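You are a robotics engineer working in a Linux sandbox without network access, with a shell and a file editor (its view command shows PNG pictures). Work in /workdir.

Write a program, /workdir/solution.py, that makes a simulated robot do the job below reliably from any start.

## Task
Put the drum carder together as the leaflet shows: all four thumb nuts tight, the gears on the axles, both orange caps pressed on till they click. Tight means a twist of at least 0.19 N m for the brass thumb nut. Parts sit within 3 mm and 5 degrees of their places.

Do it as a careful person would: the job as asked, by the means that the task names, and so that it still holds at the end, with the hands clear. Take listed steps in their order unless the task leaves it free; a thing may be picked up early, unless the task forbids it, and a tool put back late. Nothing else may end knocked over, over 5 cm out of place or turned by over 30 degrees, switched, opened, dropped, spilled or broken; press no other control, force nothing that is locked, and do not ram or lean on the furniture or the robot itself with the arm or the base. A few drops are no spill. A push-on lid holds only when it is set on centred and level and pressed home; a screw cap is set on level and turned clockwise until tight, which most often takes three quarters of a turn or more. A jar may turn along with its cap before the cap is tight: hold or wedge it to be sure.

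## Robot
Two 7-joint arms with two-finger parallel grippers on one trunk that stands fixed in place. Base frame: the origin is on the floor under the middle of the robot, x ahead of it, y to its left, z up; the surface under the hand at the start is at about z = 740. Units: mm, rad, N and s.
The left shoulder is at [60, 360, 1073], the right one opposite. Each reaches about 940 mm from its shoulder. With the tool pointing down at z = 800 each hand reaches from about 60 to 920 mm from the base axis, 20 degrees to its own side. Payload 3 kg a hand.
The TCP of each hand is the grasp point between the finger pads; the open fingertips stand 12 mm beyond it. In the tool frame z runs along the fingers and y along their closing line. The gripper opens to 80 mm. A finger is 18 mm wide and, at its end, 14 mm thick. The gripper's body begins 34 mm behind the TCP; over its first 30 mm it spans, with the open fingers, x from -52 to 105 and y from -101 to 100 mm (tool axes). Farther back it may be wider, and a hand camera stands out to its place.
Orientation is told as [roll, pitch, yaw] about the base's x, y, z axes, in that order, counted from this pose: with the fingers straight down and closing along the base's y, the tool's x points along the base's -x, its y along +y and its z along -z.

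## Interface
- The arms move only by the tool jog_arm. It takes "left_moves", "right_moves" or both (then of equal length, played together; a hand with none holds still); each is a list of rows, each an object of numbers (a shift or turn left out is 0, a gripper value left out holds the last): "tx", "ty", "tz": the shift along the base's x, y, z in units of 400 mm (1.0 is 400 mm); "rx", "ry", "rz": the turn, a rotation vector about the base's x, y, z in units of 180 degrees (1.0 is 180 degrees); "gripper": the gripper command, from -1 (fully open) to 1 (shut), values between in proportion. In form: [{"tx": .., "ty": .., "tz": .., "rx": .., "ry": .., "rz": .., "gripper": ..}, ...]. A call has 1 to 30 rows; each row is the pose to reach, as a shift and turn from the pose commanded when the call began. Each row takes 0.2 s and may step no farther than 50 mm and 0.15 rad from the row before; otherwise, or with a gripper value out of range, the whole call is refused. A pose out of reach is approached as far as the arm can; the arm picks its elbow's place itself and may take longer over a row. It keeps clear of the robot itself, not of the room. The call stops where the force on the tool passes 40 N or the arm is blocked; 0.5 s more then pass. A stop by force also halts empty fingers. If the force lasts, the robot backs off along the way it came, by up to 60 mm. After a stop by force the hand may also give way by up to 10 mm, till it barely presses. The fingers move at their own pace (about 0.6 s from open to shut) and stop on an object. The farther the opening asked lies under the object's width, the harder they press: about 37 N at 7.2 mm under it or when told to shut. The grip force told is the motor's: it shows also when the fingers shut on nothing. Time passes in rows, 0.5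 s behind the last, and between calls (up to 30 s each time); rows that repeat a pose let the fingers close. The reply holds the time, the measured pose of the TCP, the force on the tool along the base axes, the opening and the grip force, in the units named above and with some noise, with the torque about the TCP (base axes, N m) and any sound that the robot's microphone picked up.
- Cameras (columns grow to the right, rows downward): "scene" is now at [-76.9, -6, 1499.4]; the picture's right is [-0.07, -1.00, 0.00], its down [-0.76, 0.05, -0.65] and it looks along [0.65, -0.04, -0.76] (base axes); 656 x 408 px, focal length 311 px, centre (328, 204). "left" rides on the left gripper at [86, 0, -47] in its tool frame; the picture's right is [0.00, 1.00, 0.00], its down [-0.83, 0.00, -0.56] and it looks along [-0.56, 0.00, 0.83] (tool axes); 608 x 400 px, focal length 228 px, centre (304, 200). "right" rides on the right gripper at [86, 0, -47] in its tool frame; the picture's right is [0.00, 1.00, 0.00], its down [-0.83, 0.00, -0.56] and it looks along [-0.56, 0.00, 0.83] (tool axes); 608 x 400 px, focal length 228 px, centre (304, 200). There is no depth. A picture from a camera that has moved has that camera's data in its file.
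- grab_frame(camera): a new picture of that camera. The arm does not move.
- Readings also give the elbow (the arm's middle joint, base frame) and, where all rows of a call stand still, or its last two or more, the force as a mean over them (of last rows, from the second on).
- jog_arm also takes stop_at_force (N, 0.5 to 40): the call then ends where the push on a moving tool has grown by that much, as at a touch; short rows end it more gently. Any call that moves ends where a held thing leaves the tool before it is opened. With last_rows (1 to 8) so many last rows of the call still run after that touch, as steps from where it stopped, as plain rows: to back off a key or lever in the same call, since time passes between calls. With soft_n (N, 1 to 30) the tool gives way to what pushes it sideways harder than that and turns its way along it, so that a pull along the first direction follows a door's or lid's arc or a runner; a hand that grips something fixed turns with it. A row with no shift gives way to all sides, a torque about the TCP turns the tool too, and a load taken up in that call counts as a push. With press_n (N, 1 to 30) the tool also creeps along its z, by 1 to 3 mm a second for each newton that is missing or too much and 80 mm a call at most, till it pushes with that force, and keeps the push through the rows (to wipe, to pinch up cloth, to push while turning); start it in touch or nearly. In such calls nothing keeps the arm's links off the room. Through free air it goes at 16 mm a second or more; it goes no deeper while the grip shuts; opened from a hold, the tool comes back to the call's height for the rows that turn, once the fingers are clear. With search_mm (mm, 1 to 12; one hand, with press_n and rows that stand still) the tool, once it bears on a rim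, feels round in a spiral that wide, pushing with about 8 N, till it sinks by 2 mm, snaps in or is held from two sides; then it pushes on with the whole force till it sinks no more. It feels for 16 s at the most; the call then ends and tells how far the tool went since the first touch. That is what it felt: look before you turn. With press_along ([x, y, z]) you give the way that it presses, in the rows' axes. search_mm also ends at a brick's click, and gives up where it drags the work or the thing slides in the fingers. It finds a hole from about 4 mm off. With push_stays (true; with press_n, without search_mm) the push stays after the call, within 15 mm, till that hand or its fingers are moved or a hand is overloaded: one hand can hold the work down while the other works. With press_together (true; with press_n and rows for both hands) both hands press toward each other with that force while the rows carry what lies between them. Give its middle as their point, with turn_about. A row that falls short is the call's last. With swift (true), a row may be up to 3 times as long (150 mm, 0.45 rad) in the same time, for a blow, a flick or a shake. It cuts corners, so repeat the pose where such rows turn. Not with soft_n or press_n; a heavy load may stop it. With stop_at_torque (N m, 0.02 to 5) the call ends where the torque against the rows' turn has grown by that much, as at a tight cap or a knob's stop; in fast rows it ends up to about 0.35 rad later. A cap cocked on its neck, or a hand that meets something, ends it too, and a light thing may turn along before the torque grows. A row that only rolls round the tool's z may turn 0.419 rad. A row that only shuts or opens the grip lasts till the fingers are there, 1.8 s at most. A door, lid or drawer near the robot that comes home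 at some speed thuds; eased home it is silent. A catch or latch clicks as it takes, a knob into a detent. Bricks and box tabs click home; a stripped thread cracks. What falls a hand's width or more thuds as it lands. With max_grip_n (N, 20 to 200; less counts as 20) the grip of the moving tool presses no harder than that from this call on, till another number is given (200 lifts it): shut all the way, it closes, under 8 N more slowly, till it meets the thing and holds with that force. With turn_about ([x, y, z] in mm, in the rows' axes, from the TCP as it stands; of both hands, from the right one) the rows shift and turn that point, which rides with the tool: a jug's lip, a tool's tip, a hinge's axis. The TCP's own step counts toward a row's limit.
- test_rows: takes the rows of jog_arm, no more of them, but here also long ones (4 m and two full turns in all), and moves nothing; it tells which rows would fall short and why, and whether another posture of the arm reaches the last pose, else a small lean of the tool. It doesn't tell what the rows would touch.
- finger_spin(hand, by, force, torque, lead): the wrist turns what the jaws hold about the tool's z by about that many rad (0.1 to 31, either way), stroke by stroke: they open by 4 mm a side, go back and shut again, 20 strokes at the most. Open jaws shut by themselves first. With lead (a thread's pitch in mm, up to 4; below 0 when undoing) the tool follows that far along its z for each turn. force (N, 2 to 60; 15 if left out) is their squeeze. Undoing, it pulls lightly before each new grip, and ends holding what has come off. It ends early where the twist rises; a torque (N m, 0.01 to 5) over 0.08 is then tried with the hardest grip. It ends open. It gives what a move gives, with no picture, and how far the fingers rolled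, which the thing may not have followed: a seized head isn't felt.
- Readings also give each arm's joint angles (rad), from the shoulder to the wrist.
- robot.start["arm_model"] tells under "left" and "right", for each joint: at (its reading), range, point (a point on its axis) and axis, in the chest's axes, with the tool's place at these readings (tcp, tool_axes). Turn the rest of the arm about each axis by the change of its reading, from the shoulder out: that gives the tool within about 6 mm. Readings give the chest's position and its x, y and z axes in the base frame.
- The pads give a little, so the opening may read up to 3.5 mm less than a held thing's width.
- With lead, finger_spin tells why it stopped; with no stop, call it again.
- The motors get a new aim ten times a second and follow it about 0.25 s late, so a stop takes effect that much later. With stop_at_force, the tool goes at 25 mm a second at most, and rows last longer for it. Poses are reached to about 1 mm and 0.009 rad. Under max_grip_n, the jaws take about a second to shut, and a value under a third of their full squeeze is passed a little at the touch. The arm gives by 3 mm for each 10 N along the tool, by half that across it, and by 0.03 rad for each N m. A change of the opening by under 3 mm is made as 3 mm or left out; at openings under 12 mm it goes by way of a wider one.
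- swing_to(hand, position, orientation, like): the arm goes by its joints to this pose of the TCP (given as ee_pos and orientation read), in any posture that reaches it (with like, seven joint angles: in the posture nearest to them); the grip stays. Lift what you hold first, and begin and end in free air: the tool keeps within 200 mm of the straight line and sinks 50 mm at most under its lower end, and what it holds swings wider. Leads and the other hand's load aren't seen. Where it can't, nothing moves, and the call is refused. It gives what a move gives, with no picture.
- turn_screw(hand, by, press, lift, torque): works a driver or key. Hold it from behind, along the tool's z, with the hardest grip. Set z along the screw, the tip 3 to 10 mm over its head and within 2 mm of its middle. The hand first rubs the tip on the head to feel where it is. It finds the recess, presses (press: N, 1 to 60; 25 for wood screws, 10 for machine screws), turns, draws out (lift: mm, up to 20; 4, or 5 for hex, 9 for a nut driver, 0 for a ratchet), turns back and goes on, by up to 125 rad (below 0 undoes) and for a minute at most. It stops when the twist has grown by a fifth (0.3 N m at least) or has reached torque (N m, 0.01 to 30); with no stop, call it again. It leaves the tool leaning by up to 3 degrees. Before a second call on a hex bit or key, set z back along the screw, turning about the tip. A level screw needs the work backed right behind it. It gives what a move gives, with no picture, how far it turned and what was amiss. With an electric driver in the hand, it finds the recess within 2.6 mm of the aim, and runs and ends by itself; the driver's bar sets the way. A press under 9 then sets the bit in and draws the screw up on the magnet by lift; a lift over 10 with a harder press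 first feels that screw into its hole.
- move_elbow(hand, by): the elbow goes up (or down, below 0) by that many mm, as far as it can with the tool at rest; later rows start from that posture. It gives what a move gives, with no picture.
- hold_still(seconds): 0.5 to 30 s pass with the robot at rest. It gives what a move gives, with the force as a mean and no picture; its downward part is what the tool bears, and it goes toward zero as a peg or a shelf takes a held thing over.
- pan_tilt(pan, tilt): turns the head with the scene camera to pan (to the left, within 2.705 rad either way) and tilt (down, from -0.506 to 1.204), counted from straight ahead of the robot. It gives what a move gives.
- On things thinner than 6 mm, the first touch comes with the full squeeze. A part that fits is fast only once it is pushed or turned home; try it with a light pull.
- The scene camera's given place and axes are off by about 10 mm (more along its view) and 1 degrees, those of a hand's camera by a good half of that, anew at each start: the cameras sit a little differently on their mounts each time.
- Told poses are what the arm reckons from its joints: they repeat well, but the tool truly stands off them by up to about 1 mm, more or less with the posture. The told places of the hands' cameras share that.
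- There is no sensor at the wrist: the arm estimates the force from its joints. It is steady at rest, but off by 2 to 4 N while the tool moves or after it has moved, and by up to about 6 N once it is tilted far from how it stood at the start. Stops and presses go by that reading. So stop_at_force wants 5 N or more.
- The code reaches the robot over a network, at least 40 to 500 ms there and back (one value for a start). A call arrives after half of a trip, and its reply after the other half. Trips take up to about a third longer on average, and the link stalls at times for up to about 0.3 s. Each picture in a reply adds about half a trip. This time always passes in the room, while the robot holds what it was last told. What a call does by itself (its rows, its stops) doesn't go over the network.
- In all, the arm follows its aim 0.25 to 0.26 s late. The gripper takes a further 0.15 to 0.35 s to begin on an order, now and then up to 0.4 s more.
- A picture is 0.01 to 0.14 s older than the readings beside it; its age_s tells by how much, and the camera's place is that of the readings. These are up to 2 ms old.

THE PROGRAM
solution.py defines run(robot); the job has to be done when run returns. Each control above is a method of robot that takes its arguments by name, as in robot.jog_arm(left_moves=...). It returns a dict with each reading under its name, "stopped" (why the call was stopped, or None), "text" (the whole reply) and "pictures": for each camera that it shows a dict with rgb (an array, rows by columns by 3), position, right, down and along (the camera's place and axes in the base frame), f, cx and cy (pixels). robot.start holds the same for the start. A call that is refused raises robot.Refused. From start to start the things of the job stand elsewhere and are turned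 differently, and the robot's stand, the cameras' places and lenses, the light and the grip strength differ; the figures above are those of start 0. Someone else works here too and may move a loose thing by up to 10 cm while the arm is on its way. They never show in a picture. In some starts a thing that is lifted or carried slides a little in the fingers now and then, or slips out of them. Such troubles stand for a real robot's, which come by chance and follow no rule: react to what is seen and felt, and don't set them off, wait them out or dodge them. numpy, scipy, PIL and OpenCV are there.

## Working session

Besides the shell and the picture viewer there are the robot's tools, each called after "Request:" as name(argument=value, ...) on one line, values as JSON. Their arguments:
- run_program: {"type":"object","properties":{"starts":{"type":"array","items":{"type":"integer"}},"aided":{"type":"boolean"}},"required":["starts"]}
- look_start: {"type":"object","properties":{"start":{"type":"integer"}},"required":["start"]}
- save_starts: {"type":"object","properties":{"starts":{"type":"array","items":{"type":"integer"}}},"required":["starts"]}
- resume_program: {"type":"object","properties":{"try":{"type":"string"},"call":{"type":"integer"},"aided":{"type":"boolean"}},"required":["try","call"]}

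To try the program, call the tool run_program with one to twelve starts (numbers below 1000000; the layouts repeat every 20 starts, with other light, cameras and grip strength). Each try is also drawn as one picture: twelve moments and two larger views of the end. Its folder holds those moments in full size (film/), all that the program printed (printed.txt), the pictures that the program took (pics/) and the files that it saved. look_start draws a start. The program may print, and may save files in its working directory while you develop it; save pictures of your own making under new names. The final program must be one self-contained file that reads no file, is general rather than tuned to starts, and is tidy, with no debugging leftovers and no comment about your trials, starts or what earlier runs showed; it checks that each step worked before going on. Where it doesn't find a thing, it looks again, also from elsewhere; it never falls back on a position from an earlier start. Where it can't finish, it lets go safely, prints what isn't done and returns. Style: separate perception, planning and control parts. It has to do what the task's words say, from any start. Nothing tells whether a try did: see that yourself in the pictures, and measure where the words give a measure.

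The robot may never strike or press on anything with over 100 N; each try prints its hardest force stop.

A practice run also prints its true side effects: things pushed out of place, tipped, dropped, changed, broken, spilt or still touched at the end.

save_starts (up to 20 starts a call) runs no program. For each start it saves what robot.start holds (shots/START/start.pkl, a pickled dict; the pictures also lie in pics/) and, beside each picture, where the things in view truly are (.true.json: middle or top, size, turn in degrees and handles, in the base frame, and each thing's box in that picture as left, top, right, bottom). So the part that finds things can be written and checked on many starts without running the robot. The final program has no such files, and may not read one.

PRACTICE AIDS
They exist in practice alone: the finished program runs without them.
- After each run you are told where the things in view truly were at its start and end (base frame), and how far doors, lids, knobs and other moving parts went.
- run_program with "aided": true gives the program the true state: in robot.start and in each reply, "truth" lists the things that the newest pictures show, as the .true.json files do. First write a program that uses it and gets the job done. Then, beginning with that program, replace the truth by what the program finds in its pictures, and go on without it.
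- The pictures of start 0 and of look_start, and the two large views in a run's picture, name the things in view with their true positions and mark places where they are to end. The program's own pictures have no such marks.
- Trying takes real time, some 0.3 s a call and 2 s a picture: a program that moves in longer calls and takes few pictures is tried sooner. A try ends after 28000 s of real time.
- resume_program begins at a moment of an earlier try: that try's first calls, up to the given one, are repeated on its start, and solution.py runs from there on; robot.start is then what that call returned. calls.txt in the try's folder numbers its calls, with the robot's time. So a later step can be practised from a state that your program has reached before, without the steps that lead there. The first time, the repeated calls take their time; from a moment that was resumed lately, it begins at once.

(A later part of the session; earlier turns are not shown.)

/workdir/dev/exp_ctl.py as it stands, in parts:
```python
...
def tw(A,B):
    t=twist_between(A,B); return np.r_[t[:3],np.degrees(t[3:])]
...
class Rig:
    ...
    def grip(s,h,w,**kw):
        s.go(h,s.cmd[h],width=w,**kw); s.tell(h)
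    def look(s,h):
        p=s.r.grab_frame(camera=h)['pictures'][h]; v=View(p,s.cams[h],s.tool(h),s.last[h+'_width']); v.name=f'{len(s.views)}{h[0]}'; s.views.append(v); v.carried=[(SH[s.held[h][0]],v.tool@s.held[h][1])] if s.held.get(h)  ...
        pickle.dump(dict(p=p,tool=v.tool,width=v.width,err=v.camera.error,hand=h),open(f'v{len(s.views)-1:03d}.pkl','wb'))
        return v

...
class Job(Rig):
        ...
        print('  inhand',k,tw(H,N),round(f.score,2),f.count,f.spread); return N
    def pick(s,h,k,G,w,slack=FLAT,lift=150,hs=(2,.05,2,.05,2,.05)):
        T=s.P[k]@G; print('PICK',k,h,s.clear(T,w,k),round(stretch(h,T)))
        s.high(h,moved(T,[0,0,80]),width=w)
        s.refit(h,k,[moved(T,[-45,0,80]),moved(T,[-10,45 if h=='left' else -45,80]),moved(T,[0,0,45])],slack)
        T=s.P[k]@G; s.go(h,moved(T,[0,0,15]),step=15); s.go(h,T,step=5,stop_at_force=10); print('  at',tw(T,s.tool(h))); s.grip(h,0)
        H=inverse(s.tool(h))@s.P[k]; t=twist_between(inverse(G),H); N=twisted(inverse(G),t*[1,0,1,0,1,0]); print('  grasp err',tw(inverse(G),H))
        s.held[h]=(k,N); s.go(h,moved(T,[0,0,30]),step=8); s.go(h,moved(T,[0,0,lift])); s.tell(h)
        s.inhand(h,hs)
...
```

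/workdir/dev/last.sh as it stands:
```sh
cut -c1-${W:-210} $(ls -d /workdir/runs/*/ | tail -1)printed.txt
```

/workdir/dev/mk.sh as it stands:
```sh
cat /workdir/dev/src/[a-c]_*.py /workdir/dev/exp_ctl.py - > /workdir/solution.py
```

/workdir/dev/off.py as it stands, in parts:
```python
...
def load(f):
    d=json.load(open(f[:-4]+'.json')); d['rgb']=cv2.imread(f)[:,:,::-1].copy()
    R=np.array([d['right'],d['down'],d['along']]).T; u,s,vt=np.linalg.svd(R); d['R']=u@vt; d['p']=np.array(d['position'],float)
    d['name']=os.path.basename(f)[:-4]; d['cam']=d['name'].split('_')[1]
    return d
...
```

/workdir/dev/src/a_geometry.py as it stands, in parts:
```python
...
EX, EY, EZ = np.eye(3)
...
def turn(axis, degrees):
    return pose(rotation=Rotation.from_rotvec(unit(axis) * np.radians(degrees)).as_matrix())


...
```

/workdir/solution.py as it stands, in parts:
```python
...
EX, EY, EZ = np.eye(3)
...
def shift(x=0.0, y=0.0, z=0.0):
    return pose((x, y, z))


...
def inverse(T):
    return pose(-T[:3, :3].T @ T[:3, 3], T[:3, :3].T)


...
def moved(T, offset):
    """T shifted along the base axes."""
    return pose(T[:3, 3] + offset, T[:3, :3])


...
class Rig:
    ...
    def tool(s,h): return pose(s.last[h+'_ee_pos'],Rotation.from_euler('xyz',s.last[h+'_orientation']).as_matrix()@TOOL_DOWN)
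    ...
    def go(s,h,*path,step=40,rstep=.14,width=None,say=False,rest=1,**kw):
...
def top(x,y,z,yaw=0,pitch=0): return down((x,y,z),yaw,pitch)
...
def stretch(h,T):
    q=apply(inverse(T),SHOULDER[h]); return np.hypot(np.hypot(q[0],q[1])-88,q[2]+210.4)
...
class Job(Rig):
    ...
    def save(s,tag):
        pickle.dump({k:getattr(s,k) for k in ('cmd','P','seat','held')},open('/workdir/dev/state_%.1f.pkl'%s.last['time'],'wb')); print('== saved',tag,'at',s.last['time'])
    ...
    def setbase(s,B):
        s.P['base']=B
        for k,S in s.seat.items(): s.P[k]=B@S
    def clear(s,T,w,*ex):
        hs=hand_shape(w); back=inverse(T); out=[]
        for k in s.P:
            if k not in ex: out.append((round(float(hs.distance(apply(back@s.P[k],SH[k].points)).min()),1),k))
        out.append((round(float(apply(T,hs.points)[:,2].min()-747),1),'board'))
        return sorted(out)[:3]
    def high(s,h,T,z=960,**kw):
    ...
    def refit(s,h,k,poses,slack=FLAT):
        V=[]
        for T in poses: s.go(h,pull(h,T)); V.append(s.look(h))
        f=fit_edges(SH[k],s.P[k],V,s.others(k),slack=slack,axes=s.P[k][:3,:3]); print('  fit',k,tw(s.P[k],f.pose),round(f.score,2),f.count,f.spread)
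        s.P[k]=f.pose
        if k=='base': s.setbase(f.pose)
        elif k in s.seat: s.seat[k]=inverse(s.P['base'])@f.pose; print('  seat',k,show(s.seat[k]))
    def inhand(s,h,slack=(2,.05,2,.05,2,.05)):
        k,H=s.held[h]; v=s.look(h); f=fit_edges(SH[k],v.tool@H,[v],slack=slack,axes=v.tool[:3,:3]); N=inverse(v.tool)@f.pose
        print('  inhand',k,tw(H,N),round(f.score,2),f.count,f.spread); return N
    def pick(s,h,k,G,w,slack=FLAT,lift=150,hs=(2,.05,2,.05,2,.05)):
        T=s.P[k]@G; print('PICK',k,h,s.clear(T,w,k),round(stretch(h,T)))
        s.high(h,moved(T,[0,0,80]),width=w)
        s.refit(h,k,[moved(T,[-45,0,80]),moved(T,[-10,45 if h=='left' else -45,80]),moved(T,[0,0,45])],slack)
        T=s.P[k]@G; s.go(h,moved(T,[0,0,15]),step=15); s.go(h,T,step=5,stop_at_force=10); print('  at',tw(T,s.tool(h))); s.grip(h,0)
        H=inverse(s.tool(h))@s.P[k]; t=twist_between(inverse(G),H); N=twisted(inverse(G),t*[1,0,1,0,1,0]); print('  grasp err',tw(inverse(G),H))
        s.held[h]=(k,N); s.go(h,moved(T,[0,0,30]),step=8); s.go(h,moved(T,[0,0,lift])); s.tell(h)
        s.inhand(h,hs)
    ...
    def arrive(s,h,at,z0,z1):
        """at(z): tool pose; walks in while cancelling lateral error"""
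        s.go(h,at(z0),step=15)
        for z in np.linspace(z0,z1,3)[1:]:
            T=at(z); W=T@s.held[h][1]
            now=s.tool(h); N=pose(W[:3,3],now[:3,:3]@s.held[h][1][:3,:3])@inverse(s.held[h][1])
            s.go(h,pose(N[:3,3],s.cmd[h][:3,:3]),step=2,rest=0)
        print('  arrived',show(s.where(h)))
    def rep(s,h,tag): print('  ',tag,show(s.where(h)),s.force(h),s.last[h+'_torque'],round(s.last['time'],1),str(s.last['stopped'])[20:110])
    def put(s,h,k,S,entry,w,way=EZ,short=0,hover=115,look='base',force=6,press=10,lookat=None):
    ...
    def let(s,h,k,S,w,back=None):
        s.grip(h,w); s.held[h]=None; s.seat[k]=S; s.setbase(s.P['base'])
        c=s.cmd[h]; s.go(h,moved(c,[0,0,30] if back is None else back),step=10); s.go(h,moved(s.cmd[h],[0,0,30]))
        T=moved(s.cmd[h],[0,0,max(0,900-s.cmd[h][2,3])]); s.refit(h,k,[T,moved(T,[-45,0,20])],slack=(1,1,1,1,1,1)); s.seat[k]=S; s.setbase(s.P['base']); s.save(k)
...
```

```bash
cd /workdir; W=135 sh dev/last.sh | grep -v "^t=\|  at \|grasp err" | head -36
```

```text
PICK rail1 right [(-12.1, 'base'), (-6.6, 'small'), (-6.3, 'wall0')] 620
  fit rail1 [ 1.01  1.79 -0.2  -0.   -0.01 -0.22] 0.89 307 [0.29 0.06 0.21 0.1  0.1  0.06]
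  inhand rail1 [-0.68  0.02 -0.6   0.    0.87 -0.01] 0.51 87 [1.58 0.04 1.05 0.05 1.01 0.05]
PUT rail1 [(42.9, 'large'), (50.4, 'base'), (61.4, 'small')] [(86.9, 'large'), (89.5, 'base'), (107.8, 'small')] 584
  fit base [ 0.03 -0.11 -0.01 -0.03 -0.11  0.02] 0.82 290 [0.12 0.11 0.18 0.07 0.07 0.06]
  inhand rail1 [ 0.33 -0.01 -1.77 -0.    2.39 -0.03] 0.59 85 [1.61 0.04 0.94 0.05 0.96 0.05]
  arrived [  0.22  33.99 109.97] zyx [-0.12  0.05  0.15]
   descend [ 0.43 33.91 77.47] zyx [-0.12  0.05  0.15] [ 0.2 -1.   1. ] [0.11, -0.13, 0.05] 288.7 
  fit rail1 [-0.5   1.54 -3.59  1.26  0.08 -0.12] 0.7 173 [0.2  0.13 0.54 0.83 0.55 0.11]
  seat rail1 [-1.3  33.02 65.42] zyx [-0.13  1.17 -0.48]
== saved rail1 at 295.9
PICK rail0 right [(-1.3, 'chute'), (4.7, 'wall0'), (13.9, 'base')] 651
  fit rail0 [ 0.8   1.69 -0.4   0.   -0.03 -0.32] 0.92 288 [0.28 0.05 0.17 0.1  0.09 0.06]
  inhand rail0 [ 1.68 -0.07 -2.8  -0.01  1.65 -0.  ] 0.58 52 [1.63 0.04 0.34 0.05 0.36 0.05]
PUT rail0 [(1.4, 'small'), (4.3, 'large'), (15.6, 'wall0')] [(35.5, 'large'), (36.9, 'base'), (47.8, 'small')] 534
  fit base [-0.07  0.12 -0.07 -0.02 -0.01 -0.15] 0.81 117 [0.16 0.18 0.17 0.09 0.09 0.1 ]
  inhand rail0 [-0.38 -0.19  0.08 -0.02 -0.12 -0.04] 0.74 54 [1.53 0.04 0.31 0.05 0.37 0.04]
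  arrived [  0.68 -34.47 111.27] zyx [ 0.14 -0.06  0.37]
   descend [  0.1  -34.5   77.49] zyx [0.14 0.06 0.37] [-0.6 -2.1  2.5] [0.08, -0.05, -0.03] 330.8 
  fit rail0 [0.08 0.02 0.95 0.11 0.04 0.22] 0.95 218 [0.27 0.08 0.27 0.52 0.28 0.08]
  seat rail0 [ -0.04 -33.92  69.95] zyx [ 0.22  0.1  -0.07]
== saved rail0 at 338.0
PICK guard right [(8.0, 'board'), (22.1, 'brush'), (34.9, 'nut2')] 564
  fit guard [ 1.    1.24 -0.14  0.01 -0.01 -0.25] 0.9 299 [0.07 0.19 0.17 0.09 0.1  0.13]
  inhand guard [-3.14  0.08  1.48  0.01 -0.63 -0.02] 0.76 53 [1.12 0.05 0.51 0.05 0.33 0.05]
PUT guard [(0.8, 'rail0'), (2.5, 'small'), (8.1, 'base')] [(21.4, 'base'), (45.3, 'small'), (45.8, 'rail0')] 560
  fit base [ 0.21 -0.98  0.15 -0.03 -0.01  0.34] 0.82 560 [0.1  0.08 0.12 0.06 0.06 0.05]
  inhand guard [-1.87  0.06  0.62  0.   -0.49 -0.01] 0.82 51 [1.09 0.05 0.49 0.05 0.33 0.05]
  arrived [-75.02  -0.73 108.2 ] zyx [-0.16 -0.23  0.01]
   descend [-75.68  -0.44  82.6 ] zyx [-0.16 -0.23  0.01] [-0.4 -0.6  0.3] [0.08, -0.19, 0.02] 371.8 ight hand): the force on the tool 
  fit guard [ 0.13  0.4   0.45  0.01  3.36 -0.3 ] 0.81 158 [0.1  0.5  0.48 0.34 0.63 0.19]
  seat guard [-76.42  -0.    81.45] zyx [-0.27 -1.04 -3.19]
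== saved guard at 378.9
PICK brush right [(8.0, 'board'), (26.9, 'nut2'), (40.6, 'nut3')] 503
  fit brush [ 0.73  1.29 -0.21  0.01  0.02 -0.26] 0.9 301 [0.07 0.2  0.18 0.09 0.1  0.13]
  inhand brush [-1.9   0.08  0.78  0.   -0.08 -0.01] 0.81 49 [1.04 0.05 0.46 0.05 0.33 0.05]
```

```bash
cd /workdir; python3 -c "
exec(open('solution.py').read())
g=Job.__new__(Job); g.__dict__.update(pickle.load(open('dev/state_255.2.pkl','rb')))
for k,y in (('rail1',34),('rail0',-34)):
  for x,z,yaw,p in ((-36,12,180,0),(-36,12,180,30),(-36,12,180,40),(-40,12,180,35),(-40,12,0,-35),(-34,12,0,-40),(-77,10,0,0),(-77,10,180,0)):
    G=top(x,0,z,yaw,p); T=g.P[k]@G; U=g.P['base']@shift(0,y,77)@G
    print(k,x,z,yaw,p,g.clear(T,24,k)[:2],g.clear(U,22,k)[:2],round(stretch('right',T)),round(stretch('left',U)))
"
```

```text
rail1 -36 12 180 0 [(-12.1, 'base'), (-6.6, 'small')] [(1.3, 'small'), (3.7, 'large')] 620 703
rail1 -36 12 180 30 [(-3.5, 'small'), (3.0, 'wall0')] [(2.1, 'large'), (2.1, 'small')] 572 677
rail1 -36 12 180 40 [(-3.5, 'small'), (3.7, 'rail0')] [(-0.1, 'base'), (3.3, 'large')] 564 673
rail1 -40 12 180 35 [(-3.5, 'small'), (4.9, 'rail0')] [(1.2, 'small'), (2.8, 'base')] 565 674
rail1 -40 12 0 -35 [(-4.0, 'brush'), (-3.5, 'small')] [(1.2, 'small'), (2.8, 'base')] 565 674
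rail1 -34 12 0 -40 [(-5.2, 'board'), (-4.0, 'brush')] [(0.6, 'base'), (2.1, 'large')] 565 673
rail1 -77 10 0 0 [(-3.1, 'small'), (7.1, 'rail0')] [(6.0, 'small'), (8.1, 'base')] 595 690
rail1 -77 10 180 0 [(-3.1, 'small'), (7.1, 'rail0')] [(6.0, 'small'), (8.1, 'base')] 595 690
rail0 -36 12 180 0 [(-1.3, 'chute'), (4.6, 'wall0')] [(1.3, 'small'), (3.7, 'large')] 651 639
rail0 -36 12 180 30 [(5.6, 'rail1'), (6.4, 'wall0')] [(2.1, 'large'), (2.1, 'small')] 605 611
rail0 -36 12 180 40 [(3.7, 'rail1'), (10.1, 'cap1')] [(-0.1, 'base'), (3.3, 'large')] 597 607
rail0 -40 12 180 35 [(4.9, 'rail1'), (11.0, 'board')] [(1.2, 'small'), (2.8, 'base')] 598 608
rail0 -40 12 0 -35 [(-8.4, 'guard'), (4.8, 'board')] [(1.2, 'small'), (2.8, 'base')] 598 608
rail0 -34 12 0 -40 [(-12.3, 'guard'), (-5.2, 'board')] [(0.6, 'base'), (2.1, 'large')] 598 607
rail0 -77 10 0 0 [(7.1, 'rail1'), (12.0, 'board')] [(6.0, 'small'), (8.1, 'base')] 627 625
rail0 -77 10 180 0 [(7.1, 'rail1'), (12.0, 'board')] [(6.0, 'small'), (8.1, 'base')] 627 625
```

```bash
cd /workdir; python3 -c "
exec(open('solution.py').read())
g=Job.__new__(Job); g.__dict__.update(pickle.load(open('dev/state_255.2.pkl','rb')))
for k,y in (('rail1',34),):
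  for x,z,yaw,p in ((-77,9,180,40),(-77,9,180,45),(-79,7,180,45),(77,10,180,-10),(77,10,0,10)):
    G=top(x,0,z,yaw,p); T=g.P[k]@G; U=g.P['base']@shift(0,y,69)@G
    print(k,x,z,yaw,p,g.clear(T,24,k)[:3],g.clear(U,22,k)[:2],round(stretch('right',T)),round(stretch('left',T)),round(stretch('right',U)),[g.clear(moved(T,[0,0,d]),24,k)[0] for d in (20,40)])
"
cat > dev/m1.txt <<'EOF'
def run(robot):
    g=Job(robot)
    h='right'
    for k,y,G,short in (('rail1',34,top(-79,0,7,180,45),0),('rail0',-34,top(-36,0,12,180,25),8)):
        S=shift(0,y,69); g.pick(h,k,G,26); g.put(h,k,S,40,22,short=short,hover=55); g.let(h,k,S,22)
    S=shift(-76,0,81); g.pick(h,'guard',top(0,-36,8,90),30); g.put(h,'guard',S,26,22,hover=45); g.let(h,'guard',S,22)
    S=shift(76,0,81); g.pick(h,'brush',top(0,-36.5,8,90),30); g.put(h,'brush',S,26,22,hover=45); g.let(h,'brush',S,22)
    k='nut0'; S=shift(-76,-34,93); g.pick(h,k,top(0,0,10,90),45,slack=(5,5,.3,.1,.1,.01),hs=(2,.05,2,.05,2,.05))
    H=g.held[h][1]; at=lambda z: g.P['base']@moved(S,[0,0,z])@inverse(H)
    T=at(30); g.high(h,T); g.refit(h,'base',[moved(T,[-45,0,25]),moved(T,[-10,-45,25]),T]); g.inhand(h); g.arrive(h,at,24,18); g.save('nut hover')
    g.go(h,at(-2),step=2,stop_at_force=6); g.rep(h,'descend')
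    for i in range(3):
        g.last=robot.finger_spin(hand=h,by=6.0,lead=1.0,torque=0.3); g.cmd[h]=g.tool(h); g.rep(h,'spin'); print(g.last['text'][g.last['text'].index('head pan'):],g.last['right_width'])
EOF
sh dev/mk.sh < dev/m1.txt
```

```text
rail1 -77 9 180 40 [(1.2, 'rail0'), (6.3, 'small'), (7.2, 'brush')] [(1.2, 'small'), (4.1, 'wall1')] 544 484 720 [(3.3, 'small'), (18.2, 'small')]
rail1 -77 9 180 45 [(1.1, 'rail0'), (1.7, 'brush'), (8.2, 'board')] [(1.6, 'small'), (4.4, 'wall1')] 542 483 734 [(5.3, 'small'), (18.9, 'small')]
rail1 -79 7 180 45 [(-0.3, 'brush'), (1.1, 'rail0'), (6.2, 'board')] [(1.6, 'small'), (4.0, 'wall1')] 542 482 735 [(6.7, 'small'), (18.9, 'small')]
rail1 77 10 180 -10 [(7.1, 'rail0'), (8.6, 'base'), (9.6, 'small')] [(4.3, 'large'), (5.6, 'wall1')] 722 748 503 [(11.9, 'small'), (14.7, 'base')]
rail1 77 10 0 10 [(7.1, 'rail0'), (8.6, 'base'), (9.6, 'small')] [(4.3, 'large'), (5.6, 'wall1')] 722 748 503 [(11.9, 'small'), (14.7, 'base')]
```

```bash
cd /workdir; python3 -c "
import pickle,numpy as np
s=pickle.load(open('shots/0/start.pkl','rb')); print([k for k in s])
for h in ('left','right'):
    m=s['arm_model'][h]; print(h,{k:v for k,v in m.items() if k!='joints'})
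    for j in m['joints']: print('  ',j)
print({k:v for k,v in s['arm_model'].items() if k not in ('left','right')})
"
```

```text
['stopped', 'text', 'time', 'left_ee_pos', 'left_orientation', 'left_force', 'left_torque', 'left_width', 'left_grasp_force', 'left_joint angles', 'left_elbow', 'right_ee_pos', 'right_orientation', 'right_force', 'right_torque', 'right_width', 'right_grasp_force', 'right_joint angles', 'right_elbow', 'chest position', 'chest axes', 'head pan, tilt', 'pictures', 'arm_model']
left {'at': [0.12514, 0.22585, 0.08988, 1.9717, -0.02461, 0.9451, 0.22742], 'range': [[-2.86234, 2.86234], [-1.72788, 1.72788], [-2.86234, 2.86234], [0.10472, 3.03687], [-2.86234, 2.86234], [-0.57596, 3.12414], [-3.64774, 2.07694]], 'point': [[60.0, 360.0, 0.0], [60.0, 360.0, 0.0], [130.2, 351.2, 308.0], [208.7, 333.8, 289.6], [559.5, 254.8, 131.5], [559.5, 254.8, 131.5], [645.2, 234.9, 24.6]], 'axis': [[0.0, 0.0, -1.0], [0.1249, 0.9922, 0.0], [-0.2222, 0.028, -0.9746], [0.2112, 0.9772, -0.0201], [-0.7897, 0.1827, 0.5856], [0.2253, 0.9743, -0.0001], [0.0, 0.0001, 1.0]], 'slides': [False, False, False, False, False, False, False], 'tcp': [645.2, 234.9, -75.4], 'tool_axes': [[-1.0, -0.0001, 0.0], [-0.0001, 1.0, -0.0001], [0.0, -0.0001, -1.0]]}Traceback (most recent call last):
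  File "<string>", line 6, in <module>
    for j in m['joints']: print('  ',j)
             ~^^^^^^^^^^
KeyError: 'joints'
```

```bash
cd /workdir; python3 - <<'EOF'
p='dev/exp_ctl.py'; s=open(p).read()
s=s.replace("hs=(2,.05,2,.05,2,.05)):\n        T=s.P[k]@G; print","hs=(2,.05,2,.05,2,.05),side=0):\n        T=s.P[k]@G@shift(0,side,0); print")
s=s.replace("T=s.P[k]@G; s.go(h,moved(T,[0,0,15]),step=15)","T=s.P[k]@G@shift(0,side,0); s.go(h,moved(T,[0,0,15]),step=15)")
s=s.replace("print('  grasp err',tw(inverse(G),H))","print('  grasp err',tw(inverse(G),H)); assert s.last[h+'_width']>5")
open(p,'w').write(s)
p='dev/m1.txt'; s=open(p).read()
a=s.index("    for k,y,G"); b=s.index("    S=shift(-76,0,81)")
s=s[:a]+"""    k='rail0'; S=shift(0,34,69); g.pick(h,k,top(-36,0,12,180,25),26); g.put(h,k,S,40,22,short=8,hover=55); g.let(h,k,S,22)
    k='rail1'; S=shift(0,-34,69); g.pick(h,k,top(-77,0,10,180),34,side=-6); g.put(h,k,S,40,22,hover=55); g.let(h,k,S,22)
"""+s[b:]
open(p,'w').write(s)
EOF
sh dev/mk.sh < dev/m1.txt; python3 -c "
exec(open('solution.py').read())
g=Job.__new__(Job); g.__dict__.update(pickle.load(open('dev/state_255.2.pkl','rb')))
for sd in (-6,6): print(g.clear(g.P['rail1']@top(-77,0,10,180)@shift(0,sd,0),34,'rail1','rail0'))
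print(stretch('right',g.P['base']@shift(0,34,69)@top(-36,0,12,180,25)))"
```

```text
[(2.5, 'small'), (12.0, 'board'), (16.6, 'base')]
[(-5.3, 'small'), (12.0, 'board'), (15.6, 'chute')]
648.4467447762217
```

Request:
resume_program(try="015_start0", call=167)

```text
start 0: the program crashed; ended at 462 s after 143 calls; force stops 1, the hardest at 46 N; side effects: dc rail1 is still touched; dc brush is still touched; picture: runs/017_start0/film.png
truly, at the start (base frame, mm): carder side wall middle [727.0, 132.0, 781.0], turned -18.0 degrees; green bearing rail middle [698.0, 46.0, 761.0], turned -18.0 degrees; carder side wall middle [712.0, 88.0, 781.0], turned -18.0 degrees; green bearing rail middle [686.0, 8.0, 761.0], turned -18.0 degrees; carder feed chute middle [541.0, 177.0, 769.0], turned -108.0 degrees; large carding drum middle [589.0, -349.0, 797.0], turned -108.0 degrees; small carding drum middle [405.0, -320.0, 777.0], turned -108.0 degrees; packer brush bar middle [500.0, 52.0, 759.0], turned -108.0 degrees; red drum guard middle [516.0, 104.0, 759.0], turned -108.0 degrees; large white gear middle [440.0, -131.0, 799.0], turned -108.0 degrees; black crank gear middle [395.0, -222.0, 787.0], turned -108.0 degrees; brass thumb nut middle [396.0, 17.0, 748.0], turned -128.0 degrees; brass thumb nut middle [422.0, 87.0, 748.0], turned -174.0 degrees; brass thumb nut middle [419.0, 170.0, 747.0], turned 180.0 degrees; brass thumb nut middle [494.0, -218.0, 754.0], turned -161.0 degrees; orange axle cap middle [599.0, 118.0, 755.0], turned -108.0 degrees
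truly, at the end (base frame, mm): carder side wall middle [613.0, -131.0, 799.0], turned -109.0 degrees; green bearing rail middle [678.0, -152.0, 836.0], turned -109.0 degrees; carder side wall middle [678.0, -153.0, 799.0], turned -109.0 degrees; green bearing rail middle [613.0, -130.0, 836.0], turned -108.0 degrees; carder feed chute middle [675.0, -54.0, 790.0], turned -109.0 degrees; large carding drum middle [617.0, -151.0, 824.0], turned -109.0 degrees; small carding drum middle [640.0, -86.0, 824.0], turned -108.0 degrees; packer brush bar middle [622.0, -209.0, 848.0], turned -109.0 degrees; red drum guard middle [667.0, -79.0, 848.0], turned -109.0 degrees; large white gear middle [441.0, -131.0, 799.0], turned -108.0 degrees; black crank gear middle [395.0, -222.0, 787.0], turned -108.0 degrees; brass thumb nut middle [396.0, 17.0, 748.0], turned -128.0 degrees; brass thumb nut middle [422.0, 87.0, 748.0], turned -173.0 degrees; brass thumb nut middle [419.0, 170.0, 747.0], turned 180.0 degrees; brass thumb nut middle [494.0, -218.0, 754.0], turned -161.0 degrees; orange axle cap middle [599.0, 119.0, 755.0], turned -108.0 degrees
] F [0.0, -0.8, 0.0] M [0.04, 0.09, 0.08] w 13.0 36.7  {}
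  grasp err [-0.22  0.02 -0.63 -0.   -0.1   0.19]
t=424.4 right err [464.7  60.6 917.1] zyx [161.89  -0.11 179.94] F [-1.3, 0.7, 0.4] M [0.01, -0.25, -0.16] w 13.0 37.0  {}
  inhand brush [-1.39  0.03  0.72  0.    0.01  0.  ] 0.9 49 [1.03 0.04 0.45 0.05 0.33 0.05]
PUT brush [(0.4, 'rail1'), (2.6, 'large'), (8.1, 'base')] [(21.0, 'base'), (26.9, 'large'), (45.4, 'rail1')] 462
  fit base [-0.1   0.38 -0.16  0.04 -0.04  0.05] 0.84 539 [0.09 0.08 0.13 0.07 0.05 0.05]
  inhand brush [-0.95  0.05  0.22  0.    0.14 -0.  ] 0.87 49 [1.   0.05 0.44 0.05 0.32 0.05]
  arrived [ 76.31   0.43 108.63] zyx [-0.28 -0.16  0.  ]
   descend [76.5   0.13 82.43] zyx [-0.28 -0.04  0.  ] [-0.7 -0.6  0.3] [0.17, -0.23, 0.04] 440.4 ight hand): the force on the tool changed by as much as was asked; the commanded pose now 
t=441.8 right err [ 587.1 -205.2  855.5] zyx [161.61   0.   180.  ] F [-1.0, -0.4, 0.5] M [0.17, -0.24, 0.05] w 22.0 0.0  {}
  fit brush [ 0.08 -0.25  1.27 -0.84  0.21 -0.69] 0.89 153 [0.09 0.52 0.5  0.39 0.76 0.18]
  seat brush [76.21  0.16 82.27] zyx [-0.69 -0.87  0.07]
== saved brush at 447.4
PICK nut0 right [(-12.6, 'brush'), (-11.4, 'rail1'), (-11.4, 'wall0')] 382
  fit nut0 [ 0.8   1.   -0.42 -0.    0.01 -0.  ] 0.89 187 [0.09 0.2  0.23 0.1  0.1  0.01]
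  at [ 4.59 -4.   36.32  1.87 -5.79 -2.89]
t=462.3 right err [ 498.9 -221.9  800.9] zyx [ -92.39    1.72 -174.9 ] F [-1.7, -3.5, 3.5] M [0.3, -0.42, -0.21] w 0.0 19.4  {'stops so far': '1, the hardest at 46 N'}
  grasp err [-3.31  8.5  36.88 -5.14  1.61 -2.47]
Traceback (most recent call last):
  File "solution.py", line 719, in run
    k='nut0'; S=shift(-76,-34,93); g.pick(h,k,top(0,0,10,90),45,slack=(5,5,.3,.1,.1,.01),hs=(2,.05,2,.05,2,.05))
                                   ~~~~~~^^^^^^^^^^^^^^^^^^^^^^^^^^^^^^^^^^^^^^^^^^^^^^^^^^^^^^^^^^^^^^^^^^^^^^^
  File "solution.py", line 679, in pick
    H=inverse(s.tool(h))@s.P[k]; t=twist_between(inverse(G),H); N=twisted(inverse(G),t*[1,0,1,0,1,0]); print('  grasp err',tw(inverse(G),H)); assert s.last[h+'_width']>5
                                                                                                                                                     ^^^^^^^^^^^^^^^^^^^^
AssertionError
```

```bash
cd /workdir; W=135 sh dev/last.sh | grep -v "^t=\|  at \|grasp err" | head -26
```

```text
PICK rail0 right [(4.9, 'wall0'), (6.1, 'rail1'), (11.3, 'board')] 610
  fit rail0 [ 0.91  1.69 -0.45  0.    0.01 -0.25] 0.93 348 [0.13 0.05 0.15 0.1  0.09 0.05]
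  inhand rail0 [ 3.2  -0.14 -0.02  0.   -1.28 -0.04] 0.49 61 [1.46 0.04 0.51 0.05 0.79 0.05]
PUT rail0 [(2.2, 'large'), (2.2, 'small'), (10.6, 'base')] [(37.7, 'large'), (41.3, 'base'), (46.9, 'small')] 648
  fit base [-0.61  0.16 -0.27  0.07  0.14  0.14] 0.85 222 [0.1  0.13 0.15 0.08 0.06 0.06]
  inhand rail0 [ 3.13 -0.11 -0.05 -0.   -1.42 -0.02] 0.76 59 [1.29 0.04 0.47 0.05 0.74 0.04]
  arrived [ -0.17  34.38 110.89] zyx [-0.13  0.06  0.03]
   descend [ 0.01 34.23 92.19] zyx [-0.13  0.06  0.03] [ 0.3 -1.2  1. ] [0.24, -0.04, 0.0] 288.8 ght hand): the force on the tool chang
   search [ 1.51 34.08 76.39] zyx [ 0.01 -1.37 -0.89] [0.8 0.4 2.3] [0.19, 0.02, -0.04] 295.7 ght hand): it sank and bears again, or is
  fit rail0 [ 0.58 -0.08  1.01 -0.29 -0.36 -0.15] 0.93 184 [0.27 0.1  0.31 0.73 0.41 0.08]
  seat rail0 [-0.1  34.57 70.01] zyx [-0.15 -0.16  0.43]
== saved rail0 at 302.9
PICK rail1 right [(2.8, 'small'), (12.0, 'board'), (16.1, 'base')] 600
  fit rail1 [ 0.85  1.82 -0.28  0.   -0.05 -0.34] 0.95 216 [0.19 0.06 0.17 0.1  0.09 0.08]
  inhand rail1 [ 0.43  0.01 -1.5   0.    0.77 -0.  ] 0.43 44 [1.23 0.04 0.51 0.05 0.58 0.05]
PUT rail1 [(1.3, 'small'), (6.2, 'wall0'), (8.1, 'base')] [(21.4, 'base'), (47.4, 'small'), (58.2, 'rail0')] 562
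  fit base [ 0.26 -0.41  0.03  0.   -0.01  0.06] 0.84 94 [0.3  0.38 0.22 0.1  0.09 0.28]
  inhand rail1 [ 2.22 -0.06 -4.43 -0.01  1.71  0.04] 0.63 44 [1.08 0.04 0.41 0.05 0.58 0.05]
  arrived [  0.35 -33.95 110.7 ] zyx [-0.18  0.12  0.25]
   descend [  0.85 -33.98  79.29] zyx [-0.07 -0.4   0.25] [-1.1  0.3  0.2] [0.09, -0.26, 0.02] 337.8 ight hand): the force on the tool 
   search [  0.78 -33.84  71.87] zyx [ 0.05 -0.46  0.31] [-0.8 -1.   0.8] [0.17, -0.13, 0.08] 345.2 ght hand): it sank and bears again,
  fit rail1 [ 0.32  0.21  1.44  0.98 -0.49 -0.46] 0.67 163 [0.44 0.12 0.41 0.59 0.49 0.14]
  seat rail1 [ -0.3  -33.76  70.44] zyx [-0.46  1.09  0.15]
== saved rail1 at 352.4
PICK guard right [(8.0, 'board'), (22.1, 'brush'), (34.9, 'nut2')] 564
  fit guard [ 1.16  1.4  -0.25 -0.   -0.02 -0.22] 0.89 302 [0.07 0.19 0.17 0.09 0.1  0.13]
```

```bash
cd /workdir; grep -n " 447.4 " runs/017_start0/calls.txt; cat > dev/m1.txt <<'EOF'
def run(robot):
    g=Job(robot)
    h='right'
    k='nut0'; S=shift(-76,-34,93); g.pick(h,k,top(0,0,10,-18),45,slack=(5,5,.3,.1,.1,.01),hs=(2,.05,2,.05,2,.05))
    S=S@turn(EZ,108)
    H=g.held[h][1]; at=lambda z: g.P['base']@moved(S,[0,0,z])@inverse(H)
    T=at(30); g.high(h,T); g.refit(h,'base',[moved(T,[-45,0,25]),moved(T,[-10,-45,25]),T]); g.inhand(h); g.arrive(h,at,24,18); g.save('nut hover')
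    g.go(h,at(-2),step=2,stop_at_force=6); g.rep(h,'descend')
    for i in range(3):
        g.last=robot.finger_spin(hand=h,by=6.0,lead=1.0,torque=0.3); g.cmd[h]=g.tool(h); g.rep(h,'spin'); print(g.last['text'][g.last['text'].index('head pan'):],g.last['right_width'])
        v=g.look(h)
EOF
sh dev/mk.sh < dev/m1.txt
```

```text
299:299 447.4 s jog_arm
```

Request:
resume_program(try="017_start0", call=299)

```text
start 0: the program ran to its end; ended at 567 s after 31 calls; force stops 0; side effects: none; picture: runs/018_start0/film.png
truly, at the start (base frame, mm): carder side wall middle [727.0, 132.0, 781.0], turned -18.0 degrees; green bearing rail middle [698.0, 46.0, 761.0], turned -18.0 degrees; carder side wall middle [712.0, 88.0, 781.0], turned -18.0 degrees; green bearing rail middle [686.0, 8.0, 761.0], turned -18.0 degrees; carder feed chute middle [541.0, 177.0, 769.0], turned -108.0 degrees; large carding drum middle [589.0, -349.0, 797.0], turned -108.0 degrees; small carding drum middle [405.0, -320.0, 777.0], turned -108.0 degrees; packer brush bar middle [500.0, 52.0, 759.0], turned -108.0 degrees; red drum guard middle [516.0, 104.0, 759.0], turned -108.0 degrees; large white gear middle [440.0, -131.0, 799.0], turned -108.0 degrees; black crank gear middle [395.0, -222.0, 787.0], turned -108.0 degrees; brass thumb nut middle [396.0, 17.0, 748.0], turned -128.0 degrees; brass thumb nut middle [422.0, 87.0, 748.0], turned -174.0 degrees; brass thumb nut middle [419.0, 170.0, 747.0], turned 180.0 degrees; brass thumb nut middle [494.0, -218.0, 754.0], turned -161.0 degrees; orange axle cap middle [599.0, 118.0, 755.0], turned -108.0 degrees
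truly, at the end (base frame, mm): carder side wall middle [611.0, -133.0, 799.0], turned -108.0 degrees; green bearing rail middle [677.0, -154.0, 836.0], turned -108.0 degrees; carder side wall middle [677.0, -155.0, 799.0], turned -108.0 degrees; green bearing rail middle [612.0, -134.0, 836.0], turned -108.0 degrees; carder feed chute middle [673.0, -55.0, 790.0], turned -108.0 degrees; large carding drum middle [616.0, -153.0, 824.0], turned -108.0 degrees; small carding drum middle [638.0, -88.0, 824.0], turned -108.0 degrees; packer brush bar middle [622.0, -213.0, 848.0], turned -109.0 degrees; red drum guard middle [664.0, -82.0, 848.0], turned -108.0 degrees; large white gear middle [440.0, -131.0, 799.0], turned -108.0 degrees; black crank gear middle [395.0, -222.0, 787.0], turned -108.0 degrees; brass thumb nut middle [396.0, 17.0, 748.0], turned -128.0 degrees; brass thumb nut middle [422.0, 87.0, 748.0], turned -173.0 degrees; brass thumb nut middle [419.0, 170.0, 747.0], turned 180.0 degrees; brass thumb nut middle [635.0, -61.0, 864.0], turned -105.0 degrees; orange axle cap middle [599.0, 118.0, 755.0], turned -108.0 degrees
PICK nut0 right [(1.2, 'black'), (5.0, 'board'), (5.3, 'large')] 382
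  fit nut0 [ 1.05  0.42 -0.47  0.01  0.02 -0.  ] 0.86 187 [0.19 0.09 0.22 0.1  0.1  0.01]
  at [ 0.14 -0.02  0.47 -0.12  0.02  0.12]
t=459.6 right err [ 495.1 -217.6  763.9] zyx [ 162.12    0.   -179.89] F [-0.3, -1.2, 0.4] M [0.19, -0.1, -0.01] w 24.8 36.8  {}
  grasp err [ 0.05  0.02  0.37 -0.12  0.02  0.12]
t=462.9 right err [ 494.7 -217.8  913.5] zyx [ 162.01    0.   -179.89] F [-0.2, -1.3, 0.0] M [0.21, -0.14, -0.14] w 24.8 36.7  {}
  inhand nut0 [-1.87  0.03  0.88  0.   -0.39  0.  ] 0.74 39 [0.85 0.05 0.51 0.05 0.69 0.05]
  fit base [ 0.03 -0.34  0.11 -0.13 -0.04 -0.05] 0.83 506 [0.1  0.08 0.12 0.06 0.06 0.05]
  inhand nut0 [-0.37  0.02  0.41  0.    0.85 -0.  ] 0.9 41 [0.72 0.05 0.44 0.05 0.63 0.05]
  arrived [-75.9  -34.33 111.05] zyx [108.28   0.19   0.02]
== saved nut hover at 475.6
   descend [-75.82 -34.02 100.15] zyx [108.28   0.19   0.02] [-0.1 -0.2 -0.1] [0.12, -0.07, 0.06] 477.8 ght hand): the force on the tool changed by as much as was asked; the commanded pose now l
   spin [-75.74 -35.13  99.45] zyx [124.44   0.06  -0.04] [-1.4  0.7 -0.9] [-0.02, -0.25, -0.03] 506.5 
head pan, tilt: [-0.068, 0.862]
fingers rolled: 6.004
strokes: 3 39.1
   spin [-75.89 -34.49  98.85] zyx [140.77  -0.04  -0.4 ] [ 0.2 -1.6  0. ] [0.22, -0.02, -0.09] 536.9 
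head pan, tilt: [-0.068, 0.862]
fingers rolled: 6.004
strokes: 4 39.7
   spin [-75.85 -35.26  98.35] zyx [156.58   0.27  -0.94] [ 0.2 -1.5 -0.8] [0.31, 0.01, -0.05] 567.0 
head pan, tilt: [-0.068, 0.862]
fingers rolled: 6.004
strokes: 4 38.8
```

```bash
cd /workdir; W=300 sh dev/last.sh | head -12
```

```text
PICK nut0 right [(1.2, 'black'), (5.0, 'board'), (5.3, 'large')] 382
  fit nut0 [ 1.05  0.42 -0.47  0.01  0.02 -0.  ] 0.86 187 [0.19 0.09 0.22 0.1  0.1  0.01]
  at [ 0.14 -0.02  0.47 -0.12  0.02  0.12]
t=459.6 right err [ 495.1 -217.6  763.9] zyx [ 162.12    0.   -179.89] F [-0.3, -1.2, 0.4] M [0.19, -0.1, -0.01] w 24.8 36.8  {}
  grasp err [ 0.05  0.02  0.37 -0.12  0.02  0.12]
t=462.9 right err [ 494.7 -217.8  913.5] zyx [ 162.01    0.   -179.89] F [-0.2, -1.3, 0.0] M [0.21, -0.14, -0.14] w 24.8 36.7  {}
  inhand nut0 [-1.87  0.03  0.88  0.   -0.39  0.  ] 0.74 39 [0.85 0.05 0.51 0.05 0.69 0.05]
  fit base [ 0.03 -0.34  0.11 -0.13 -0.04 -0.05] 0.83 506 [0.1  0.08 0.12 0.06 0.06 0.05]
  inhand nut0 [-0.37  0.02  0.41  0.    0.85 -0.  ] 0.9 41 [0.72 0.05 0.44 0.05 0.63 0.05]
  arrived [-75.9  -34.33 111.05] zyx [108.28   0.19   0.02]
== saved nut hover at 475.6
   descend [-75.82 -34.02 100.15] zyx [108.28   0.19   0.02] [-0.1 -0.2 -0.1] [0.12, -0.07, 0.06] 477.8 ght hand): the force on the tool changed by as much as was asked; the commanded pose now l
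```

```bash
cd /workdir; tail -3 runs/018_start0/calls.txt; cp dev/state_475.6.pkl dev/state_567.0.pkl; cat > dev/m1.txt <<'EOF'
def run(robot):
    g=Job(robot)
    h='right'; g.cmd[h]=g.tool(h)
    for i in range(3):
        g.last=robot.finger_spin(hand=h,by=31.0,lead=1.0,torque=0.3); g.cmd[h]=g.tool(h); g.rep(h,'spin'); print(g.last['text'][g.last['text'].index('head pan'):],g.last['right_width'],g.last['stopped'],g.last['right_joint angles'])
        if g.last['fingers rolled']<20: break
    g.save('tight')
    g.grip(h,0)
    for i in range(12):
        g.go(h,g.cmd[h]@turn(EZ,2),rest=1); g.rep(h,'turn')
        if abs(g.last['right_torque'][2])>.6: break
    g.grip(h,40)
EOF
sh dev/mk.sh < dev/m1.txt
```

```text
328 537.1 s grab_frame
329 567.0 s finger_spin
330 567.2 s grab_frame
```

Request:
resume_program(try="018_start0", call=329)

```text
start 0: the program ran to its end; ended at 649 s after 15 calls; force stops 0; side effects: none; picture: runs/019_start0/film.png
truly, at the start (base frame, mm): carder side wall middle [727.0, 132.0, 781.0], turned -18.0 degrees; green bearing rail middle [698.0, 46.0, 761.0], turned -18.0 degrees; carder side wall middle [712.0, 88.0, 781.0], turned -18.0 degrees; green bearing rail middle [686.0, 8.0, 761.0], turned -18.0 degrees; carder feed chute middle [541.0, 177.0, 769.0], turned -108.0 degrees; large carding drum middle [589.0, -349.0, 797.0], turned -108.0 degrees; small carding drum middle [405.0, -320.0, 777.0], turned -108.0 degrees; packer brush bar middle [500.0, 52.0, 759.0], turned -108.0 degrees; red drum guard middle [516.0, 104.0, 759.0], turned -108.0 degrees; large white gear middle [440.0, -131.0, 799.0], turned -108.0 degrees; black crank gear middle [395.0, -222.0, 787.0], turned -108.0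 degrees; brass thumb nut middle [396.0, 17.0, 748.0], turned -128.0 degrees; brass thumb nut middle [422.0, 87.0, 748.0], turned -174.0 degrees; brass thumb nut middle [419.0, 170.0, 747.0], turned 180.0 degrees; brass thumb nut middle [494.0, -218.0, 754.0], turned -161.0 degrees; orange axle cap middle [599.0, 118.0, 755.0], turned -108.0 degrees
truly, at the end (base frame, mm): carder side wall middle [611.0, -133.0, 799.0], turned -108.0 degrees; green bearing rail middle [677.0, -154.0, 836.0], turned -108.0 degrees; carder side wall middle [677.0, -155.0, 799.0], turned -108.0 degrees; green bearing rail middle [612.0, -134.0, 836.0], turned -108.0 degrees; carder feed chute middle [673.0, -55.0, 790.0], turned -108.0 degrees; large carding drum middle [616.0, -153.0, 824.0], turned -108.0 degrees; small carding drum middle [638.0, -88.0, 824.0], turned -108.0 degrees; packer brush bar middle [622.0, -213.0, 848.0], turned -108.0 degrees; red drum guard middle [664.0, -82.0, 848.0], turned -108.0 degrees; large white gear middle [440.0, -131.0, 799.0], turned -108.0 degrees; black crank gear middle [395.0, -222.0, 787.0], turned -108.0 degrees; brass thumb nut middle [396.0, 17.0, 748.0], turned -128.0 degrees; brass thumb nut middle [422.0, 87.0, 748.0], turned -173.0 degrees; brass thumb nut middle [419.0, 170.0, 747.0], turned 180.0 degrees; brass thumb nut middle [635.0, -61.0, 861.0], turned -78.0 degrees; orange axle cap middle [599.0, 118.0, 755.0], turned -108.0 degrees
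   spin [-75.39 -35.54  96.75] zyx [26.24 -0.88 -0.45] [-0.1 -1.1  0.1] [0.17, -0.06, 0.01] 631.9 
head pan, tilt: [-0.068, 0.862]
fingers rolled: 17.977
strokes: 7 38.8 None [0.803, 0.585, -0.353, 1.813, 0.246, 0.799, 2.073]
== saved tight at 631.9
t=633.5 right err [635.3 -61.3 872.7] zyx [ 80.08   1.09 180.  ] F [-0.1, -1.2, 0.3] M [0.18, -0.08, 0.0] w 24.5 37.1  {}
   turn [-75.39 -35.54  96.65] zyx [24.58 -0.88 -0.46] [-0.6 -0.4  0.1] [0.17, -0.11, -0.06] 634.7 
   turn [-75.4  -35.55  96.65] zyx [22.17 -0.83 -0.44] [-1.1 -0.6  0.2] [0.18, -0.12, 0.0] 635.8 
   turn [-75.42 -35.53  96.65] zyx [20.34 -0.76 -0.3 ] [-0.3 -1.1  0.7] [0.25, 0.15, 0.09] 636.9 
   turn [-75.42 -35.54  96.65] zyx [18.16 -0.77 -0.31] [ 0.  -0.7 -0.2] [0.13, -0.02, 0.01] 638.1 
   turn [-75.4  -35.62  96.65] zyx [16.44 -0.74 -0.24] [-0.2  0.7 -0.9] [0.13, 0.08, 0.01] 639.3 
   turn [-75.4  -35.64  96.65] zyx [14.55 -0.72 -0.3 ] [ 0.1  0.1 -1. ] [0.1, -0.08, 0.01] 640.4 
   turn [-75.35 -35.71  96.65] zyx [12.26 -0.84 -0.16] [ 1.3  1.6 -0.1] [0.01, 0.23, 0.04] 641.6 
   turn [-75.32 -35.74  96.65] zyx [10.49 -0.97 -0.32] [0.1 0.3 0.1] [0.16, 0.06, 0.06] 642.8 
   turn [-75.34 -35.73  96.65] zyx [ 8.54 -0.88 -0.23] [-0.6 -0.7 -0.6] [0.16, -0.03, 0.02] 644.0 
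   turn [-75.32 -35.83  96.75] zyx [ 6.65 -0.82 -0.27] [-1.6 -0.1 -0.2] [0.16, 0.0, 0.02] 645.1 
   turn [-75.32 -35.81  96.75] zyx [ 4.35 -0.88 -0.11] [-3.8  0.2  0.5] [0.07, 0.15, -0.06] 646.2 
   turn [-75.29 -35.92  96.75] zyx [ 2.46 -0.87 -0.17] [-3.9 -0.4  1.6] [0.21, 0.13, 0.01] 647.3 
t=648.9 right err [635.3 -61.4 872.9] zyx [ 56.3    1.09 179.37] F [-0.4, 0.0, -0.7] M [0.11, -0.09, -0.03] w 39.4 0.1  {}
```

```bash
cd /workdir; W=300 sh dev/last.sh | head -14
```

```text
   spin [-75.39 -35.54  96.75] zyx [26.24 -0.88 -0.45] [-0.1 -1.1  0.1] [0.17, -0.06, 0.01] 631.9 
head pan, tilt: [-0.068, 0.862]
fingers rolled: 17.977
strokes: 7 38.8 None [0.803, 0.585, -0.353, 1.813, 0.246, 0.799, 2.073]
== saved tight at 631.9
t=633.5 right err [635.3 -61.3 872.7] zyx [ 80.08   1.09 180.  ] F [-0.1, -1.2, 0.3] M [0.18, -0.08, 0.0] w 24.5 37.1  {}
   turn [-75.39 -35.54  96.65] zyx [24.58 -0.88 -0.46] [-0.6 -0.4  0.1] [0.17, -0.11, -0.06] 634.7 
   turn [-75.4  -35.55  96.65] zyx [22.17 -0.83 -0.44] [-1.1 -0.6  0.2] [0.18, -0.12, 0.0] 635.8 
   turn [-75.42 -35.53  96.65] zyx [20.34 -0.76 -0.3 ] [-0.3 -1.1  0.7] [0.25, 0.15, 0.09] 636.9 
   turn [-75.42 -35.54  96.65] zyx [18.16 -0.77 -0.31] [ 0.  -0.7 -0.2] [0.13, -0.02, 0.01] 638.1 
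   turn [-75.4  -35.62  96.65] zyx [16.44 -0.74 -0.24] [-0.2  0.7 -0.9] [0.13, 0.08, 0.01] 639.3 
   turn [-75.4  -35.64  96.65] zyx [14.55 -0.72 -0.3 ] [ 0.1  0.1 -1. ] [0.1, -0.08, 0.01] 640.4 
   turn [-75.35 -35.71  96.65] zyx [12.26 -0.84 -0.16] [ 1.3  1.6 -0.1] [0.01, 0.23, 0.04] 641.6 
   turn [-75.32 -35.74  96.65] zyx [10.49 -0.97 -0.32] [0.1 0.3 0.1] [0.16, 0.06, 0.06] 642.8 
```

```bash
cd /workdir; cat > dev/m1.txt <<'EOF'
def run(robot):
    g=Job(robot)
    h='right'; g.cmd[h]=g.tool(h)
    for i in range(4):
        g.last=robot.finger_spin(hand=h,by=31.0,lead=1.0,torque=0.3); g.cmd[h]=g.tool(h); g.rep(h,'spin'); print(g.last['text'][g.last['text'].index('head pan'):],g.last['right_width'],g.last['stopped'],g.last['right_joint angles'])
        if g.last['stopped']: break
        g.go(h,moved(g.cmd[h],[0,0,-1.5]))
    g.let(h,'nut0',shift(-76,-34,93),40)
    g.refit(h,'base',[moved(g.cmd[h],[0,0,30])])
    k='black'; S=shift(18,-59,56.5); g.pick(h,k,top(0,-2,5,-90,45),62,slack=(3,3,1.5,1,3,1)); S=g.put(h,k,S,49,58,way=-EY,hover=66,look='large'); g.let(h,k,S,58,back=g.cmd[h][:3,2]*-40)
    k='white'; S=shift(-51,-59,56.5); g.pick(h,k,top(4,0,37,180),30,slack=(3,3,1.5,1,.01,1)); S=g.put(h,k,S,49,20,way=-EY,hover=66,look='small'); g.let(h,k,S,20)
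    k='cap1'; S=shift(-51,-85.5,56.5); g.pick(h,k,top(0,-4,6.5,-90,20),34,slack=(3,3,.3,.1,.01,3))
    H=g.held[h][1]; at=lambda z: g.P['base']@moved(S,-EY*z)@inverse(H)
    T=at(30); g.high(h,T); g.refit(h,'small',[moved(T,[-45,0,25]),moved(T,[-10,-45,25]),T],slack=(2,2,1,1,.01,1))
    S=shift(*(g.seat['small']@shift(0,-85.5,0))[:3,3]); g.inhand(h); g.arrive(h,at,22,16); g.save('cap hover')
    g.go(h,at(-2),step=2,stop_at_force=6); g.rep(h,'touch')
    for i in range(8):
        g.go(h,moved(g.cmd[h],g.P['base'][:3,1]*2)); g.rep(h,'push'); print(g.last.get('sound'),g.last['text'][g.last['text'].index('head pan')+32:])
    g.grip(h,34)
EOF
sh dev/mk.sh < dev/m1.txt; python3 -c "
exec(open('solution.py').read())
g=Job.__new__(Job); g.__dict__.update(pickle.load(open('dev/state_567.0.pkl','rb'))); g.seat['nut0']=shift(-76,-34,93); g.setbase(g.P['base'])
for k,G,w,S in (('black',top(0,-2,5,-90,45),62,shift(18,-59,56.5)),('white',top(4,0,37,180),20,shift(-51,-59,56.5)),('cap1',top(0,-4,6.5,-90,20),34,shift(-51,-85.5,56.5))):
    T=g.P[k]@G; U=g.P['base']@S@G
    print(k,g.clear(T,w,k),[g.clear(moved(T,[0,0,d]),w,k)[0] for d in (15,30,45)],g.clear(U,w,k),round(stretch('right',T)),round(stretch('right',U))); g.P[k]=g.P['base']@S
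"
```

```text
black [(4.5, 'white'), (42.4, 'board'), (125.0, 'large')] [(9.7, 'white'), (13.8, 'white'), (20.7, 'white')] [(5.8, 'rail1'), (5.8, 'wall0'), (10.9, 'small')] 236 404
white [(43.4, 'black'), (47.0, 'large'), (56.8, 'brush')] [(53.5, 'black'), (65.6, 'black'), (77.1, 'base')] [(5.5, 'rail1'), (6.8, 'nut0'), (10.0, 'guard')] 354 523
cap1 [(0.8, 'board'), (8.5, 'cap0'), (41.8, 'small')] [(11.2, 'cap0'), (20.2, 'cap0'), (32.7, 'cap0')] [(6.3, 'white'), (12.3, 'small'), (19.6, 'black')] 566 466
```

```bash
cd /workdir; sed -i "s/^    k='black';/    g.park(h); h='left'\n    k='black';/; s/^    k='white';/    g.park(h); h='right'\n    k='white';/" dev/m1.txt; sh dev/mk.sh < dev/m1.txt
```

```text
(no output)
```

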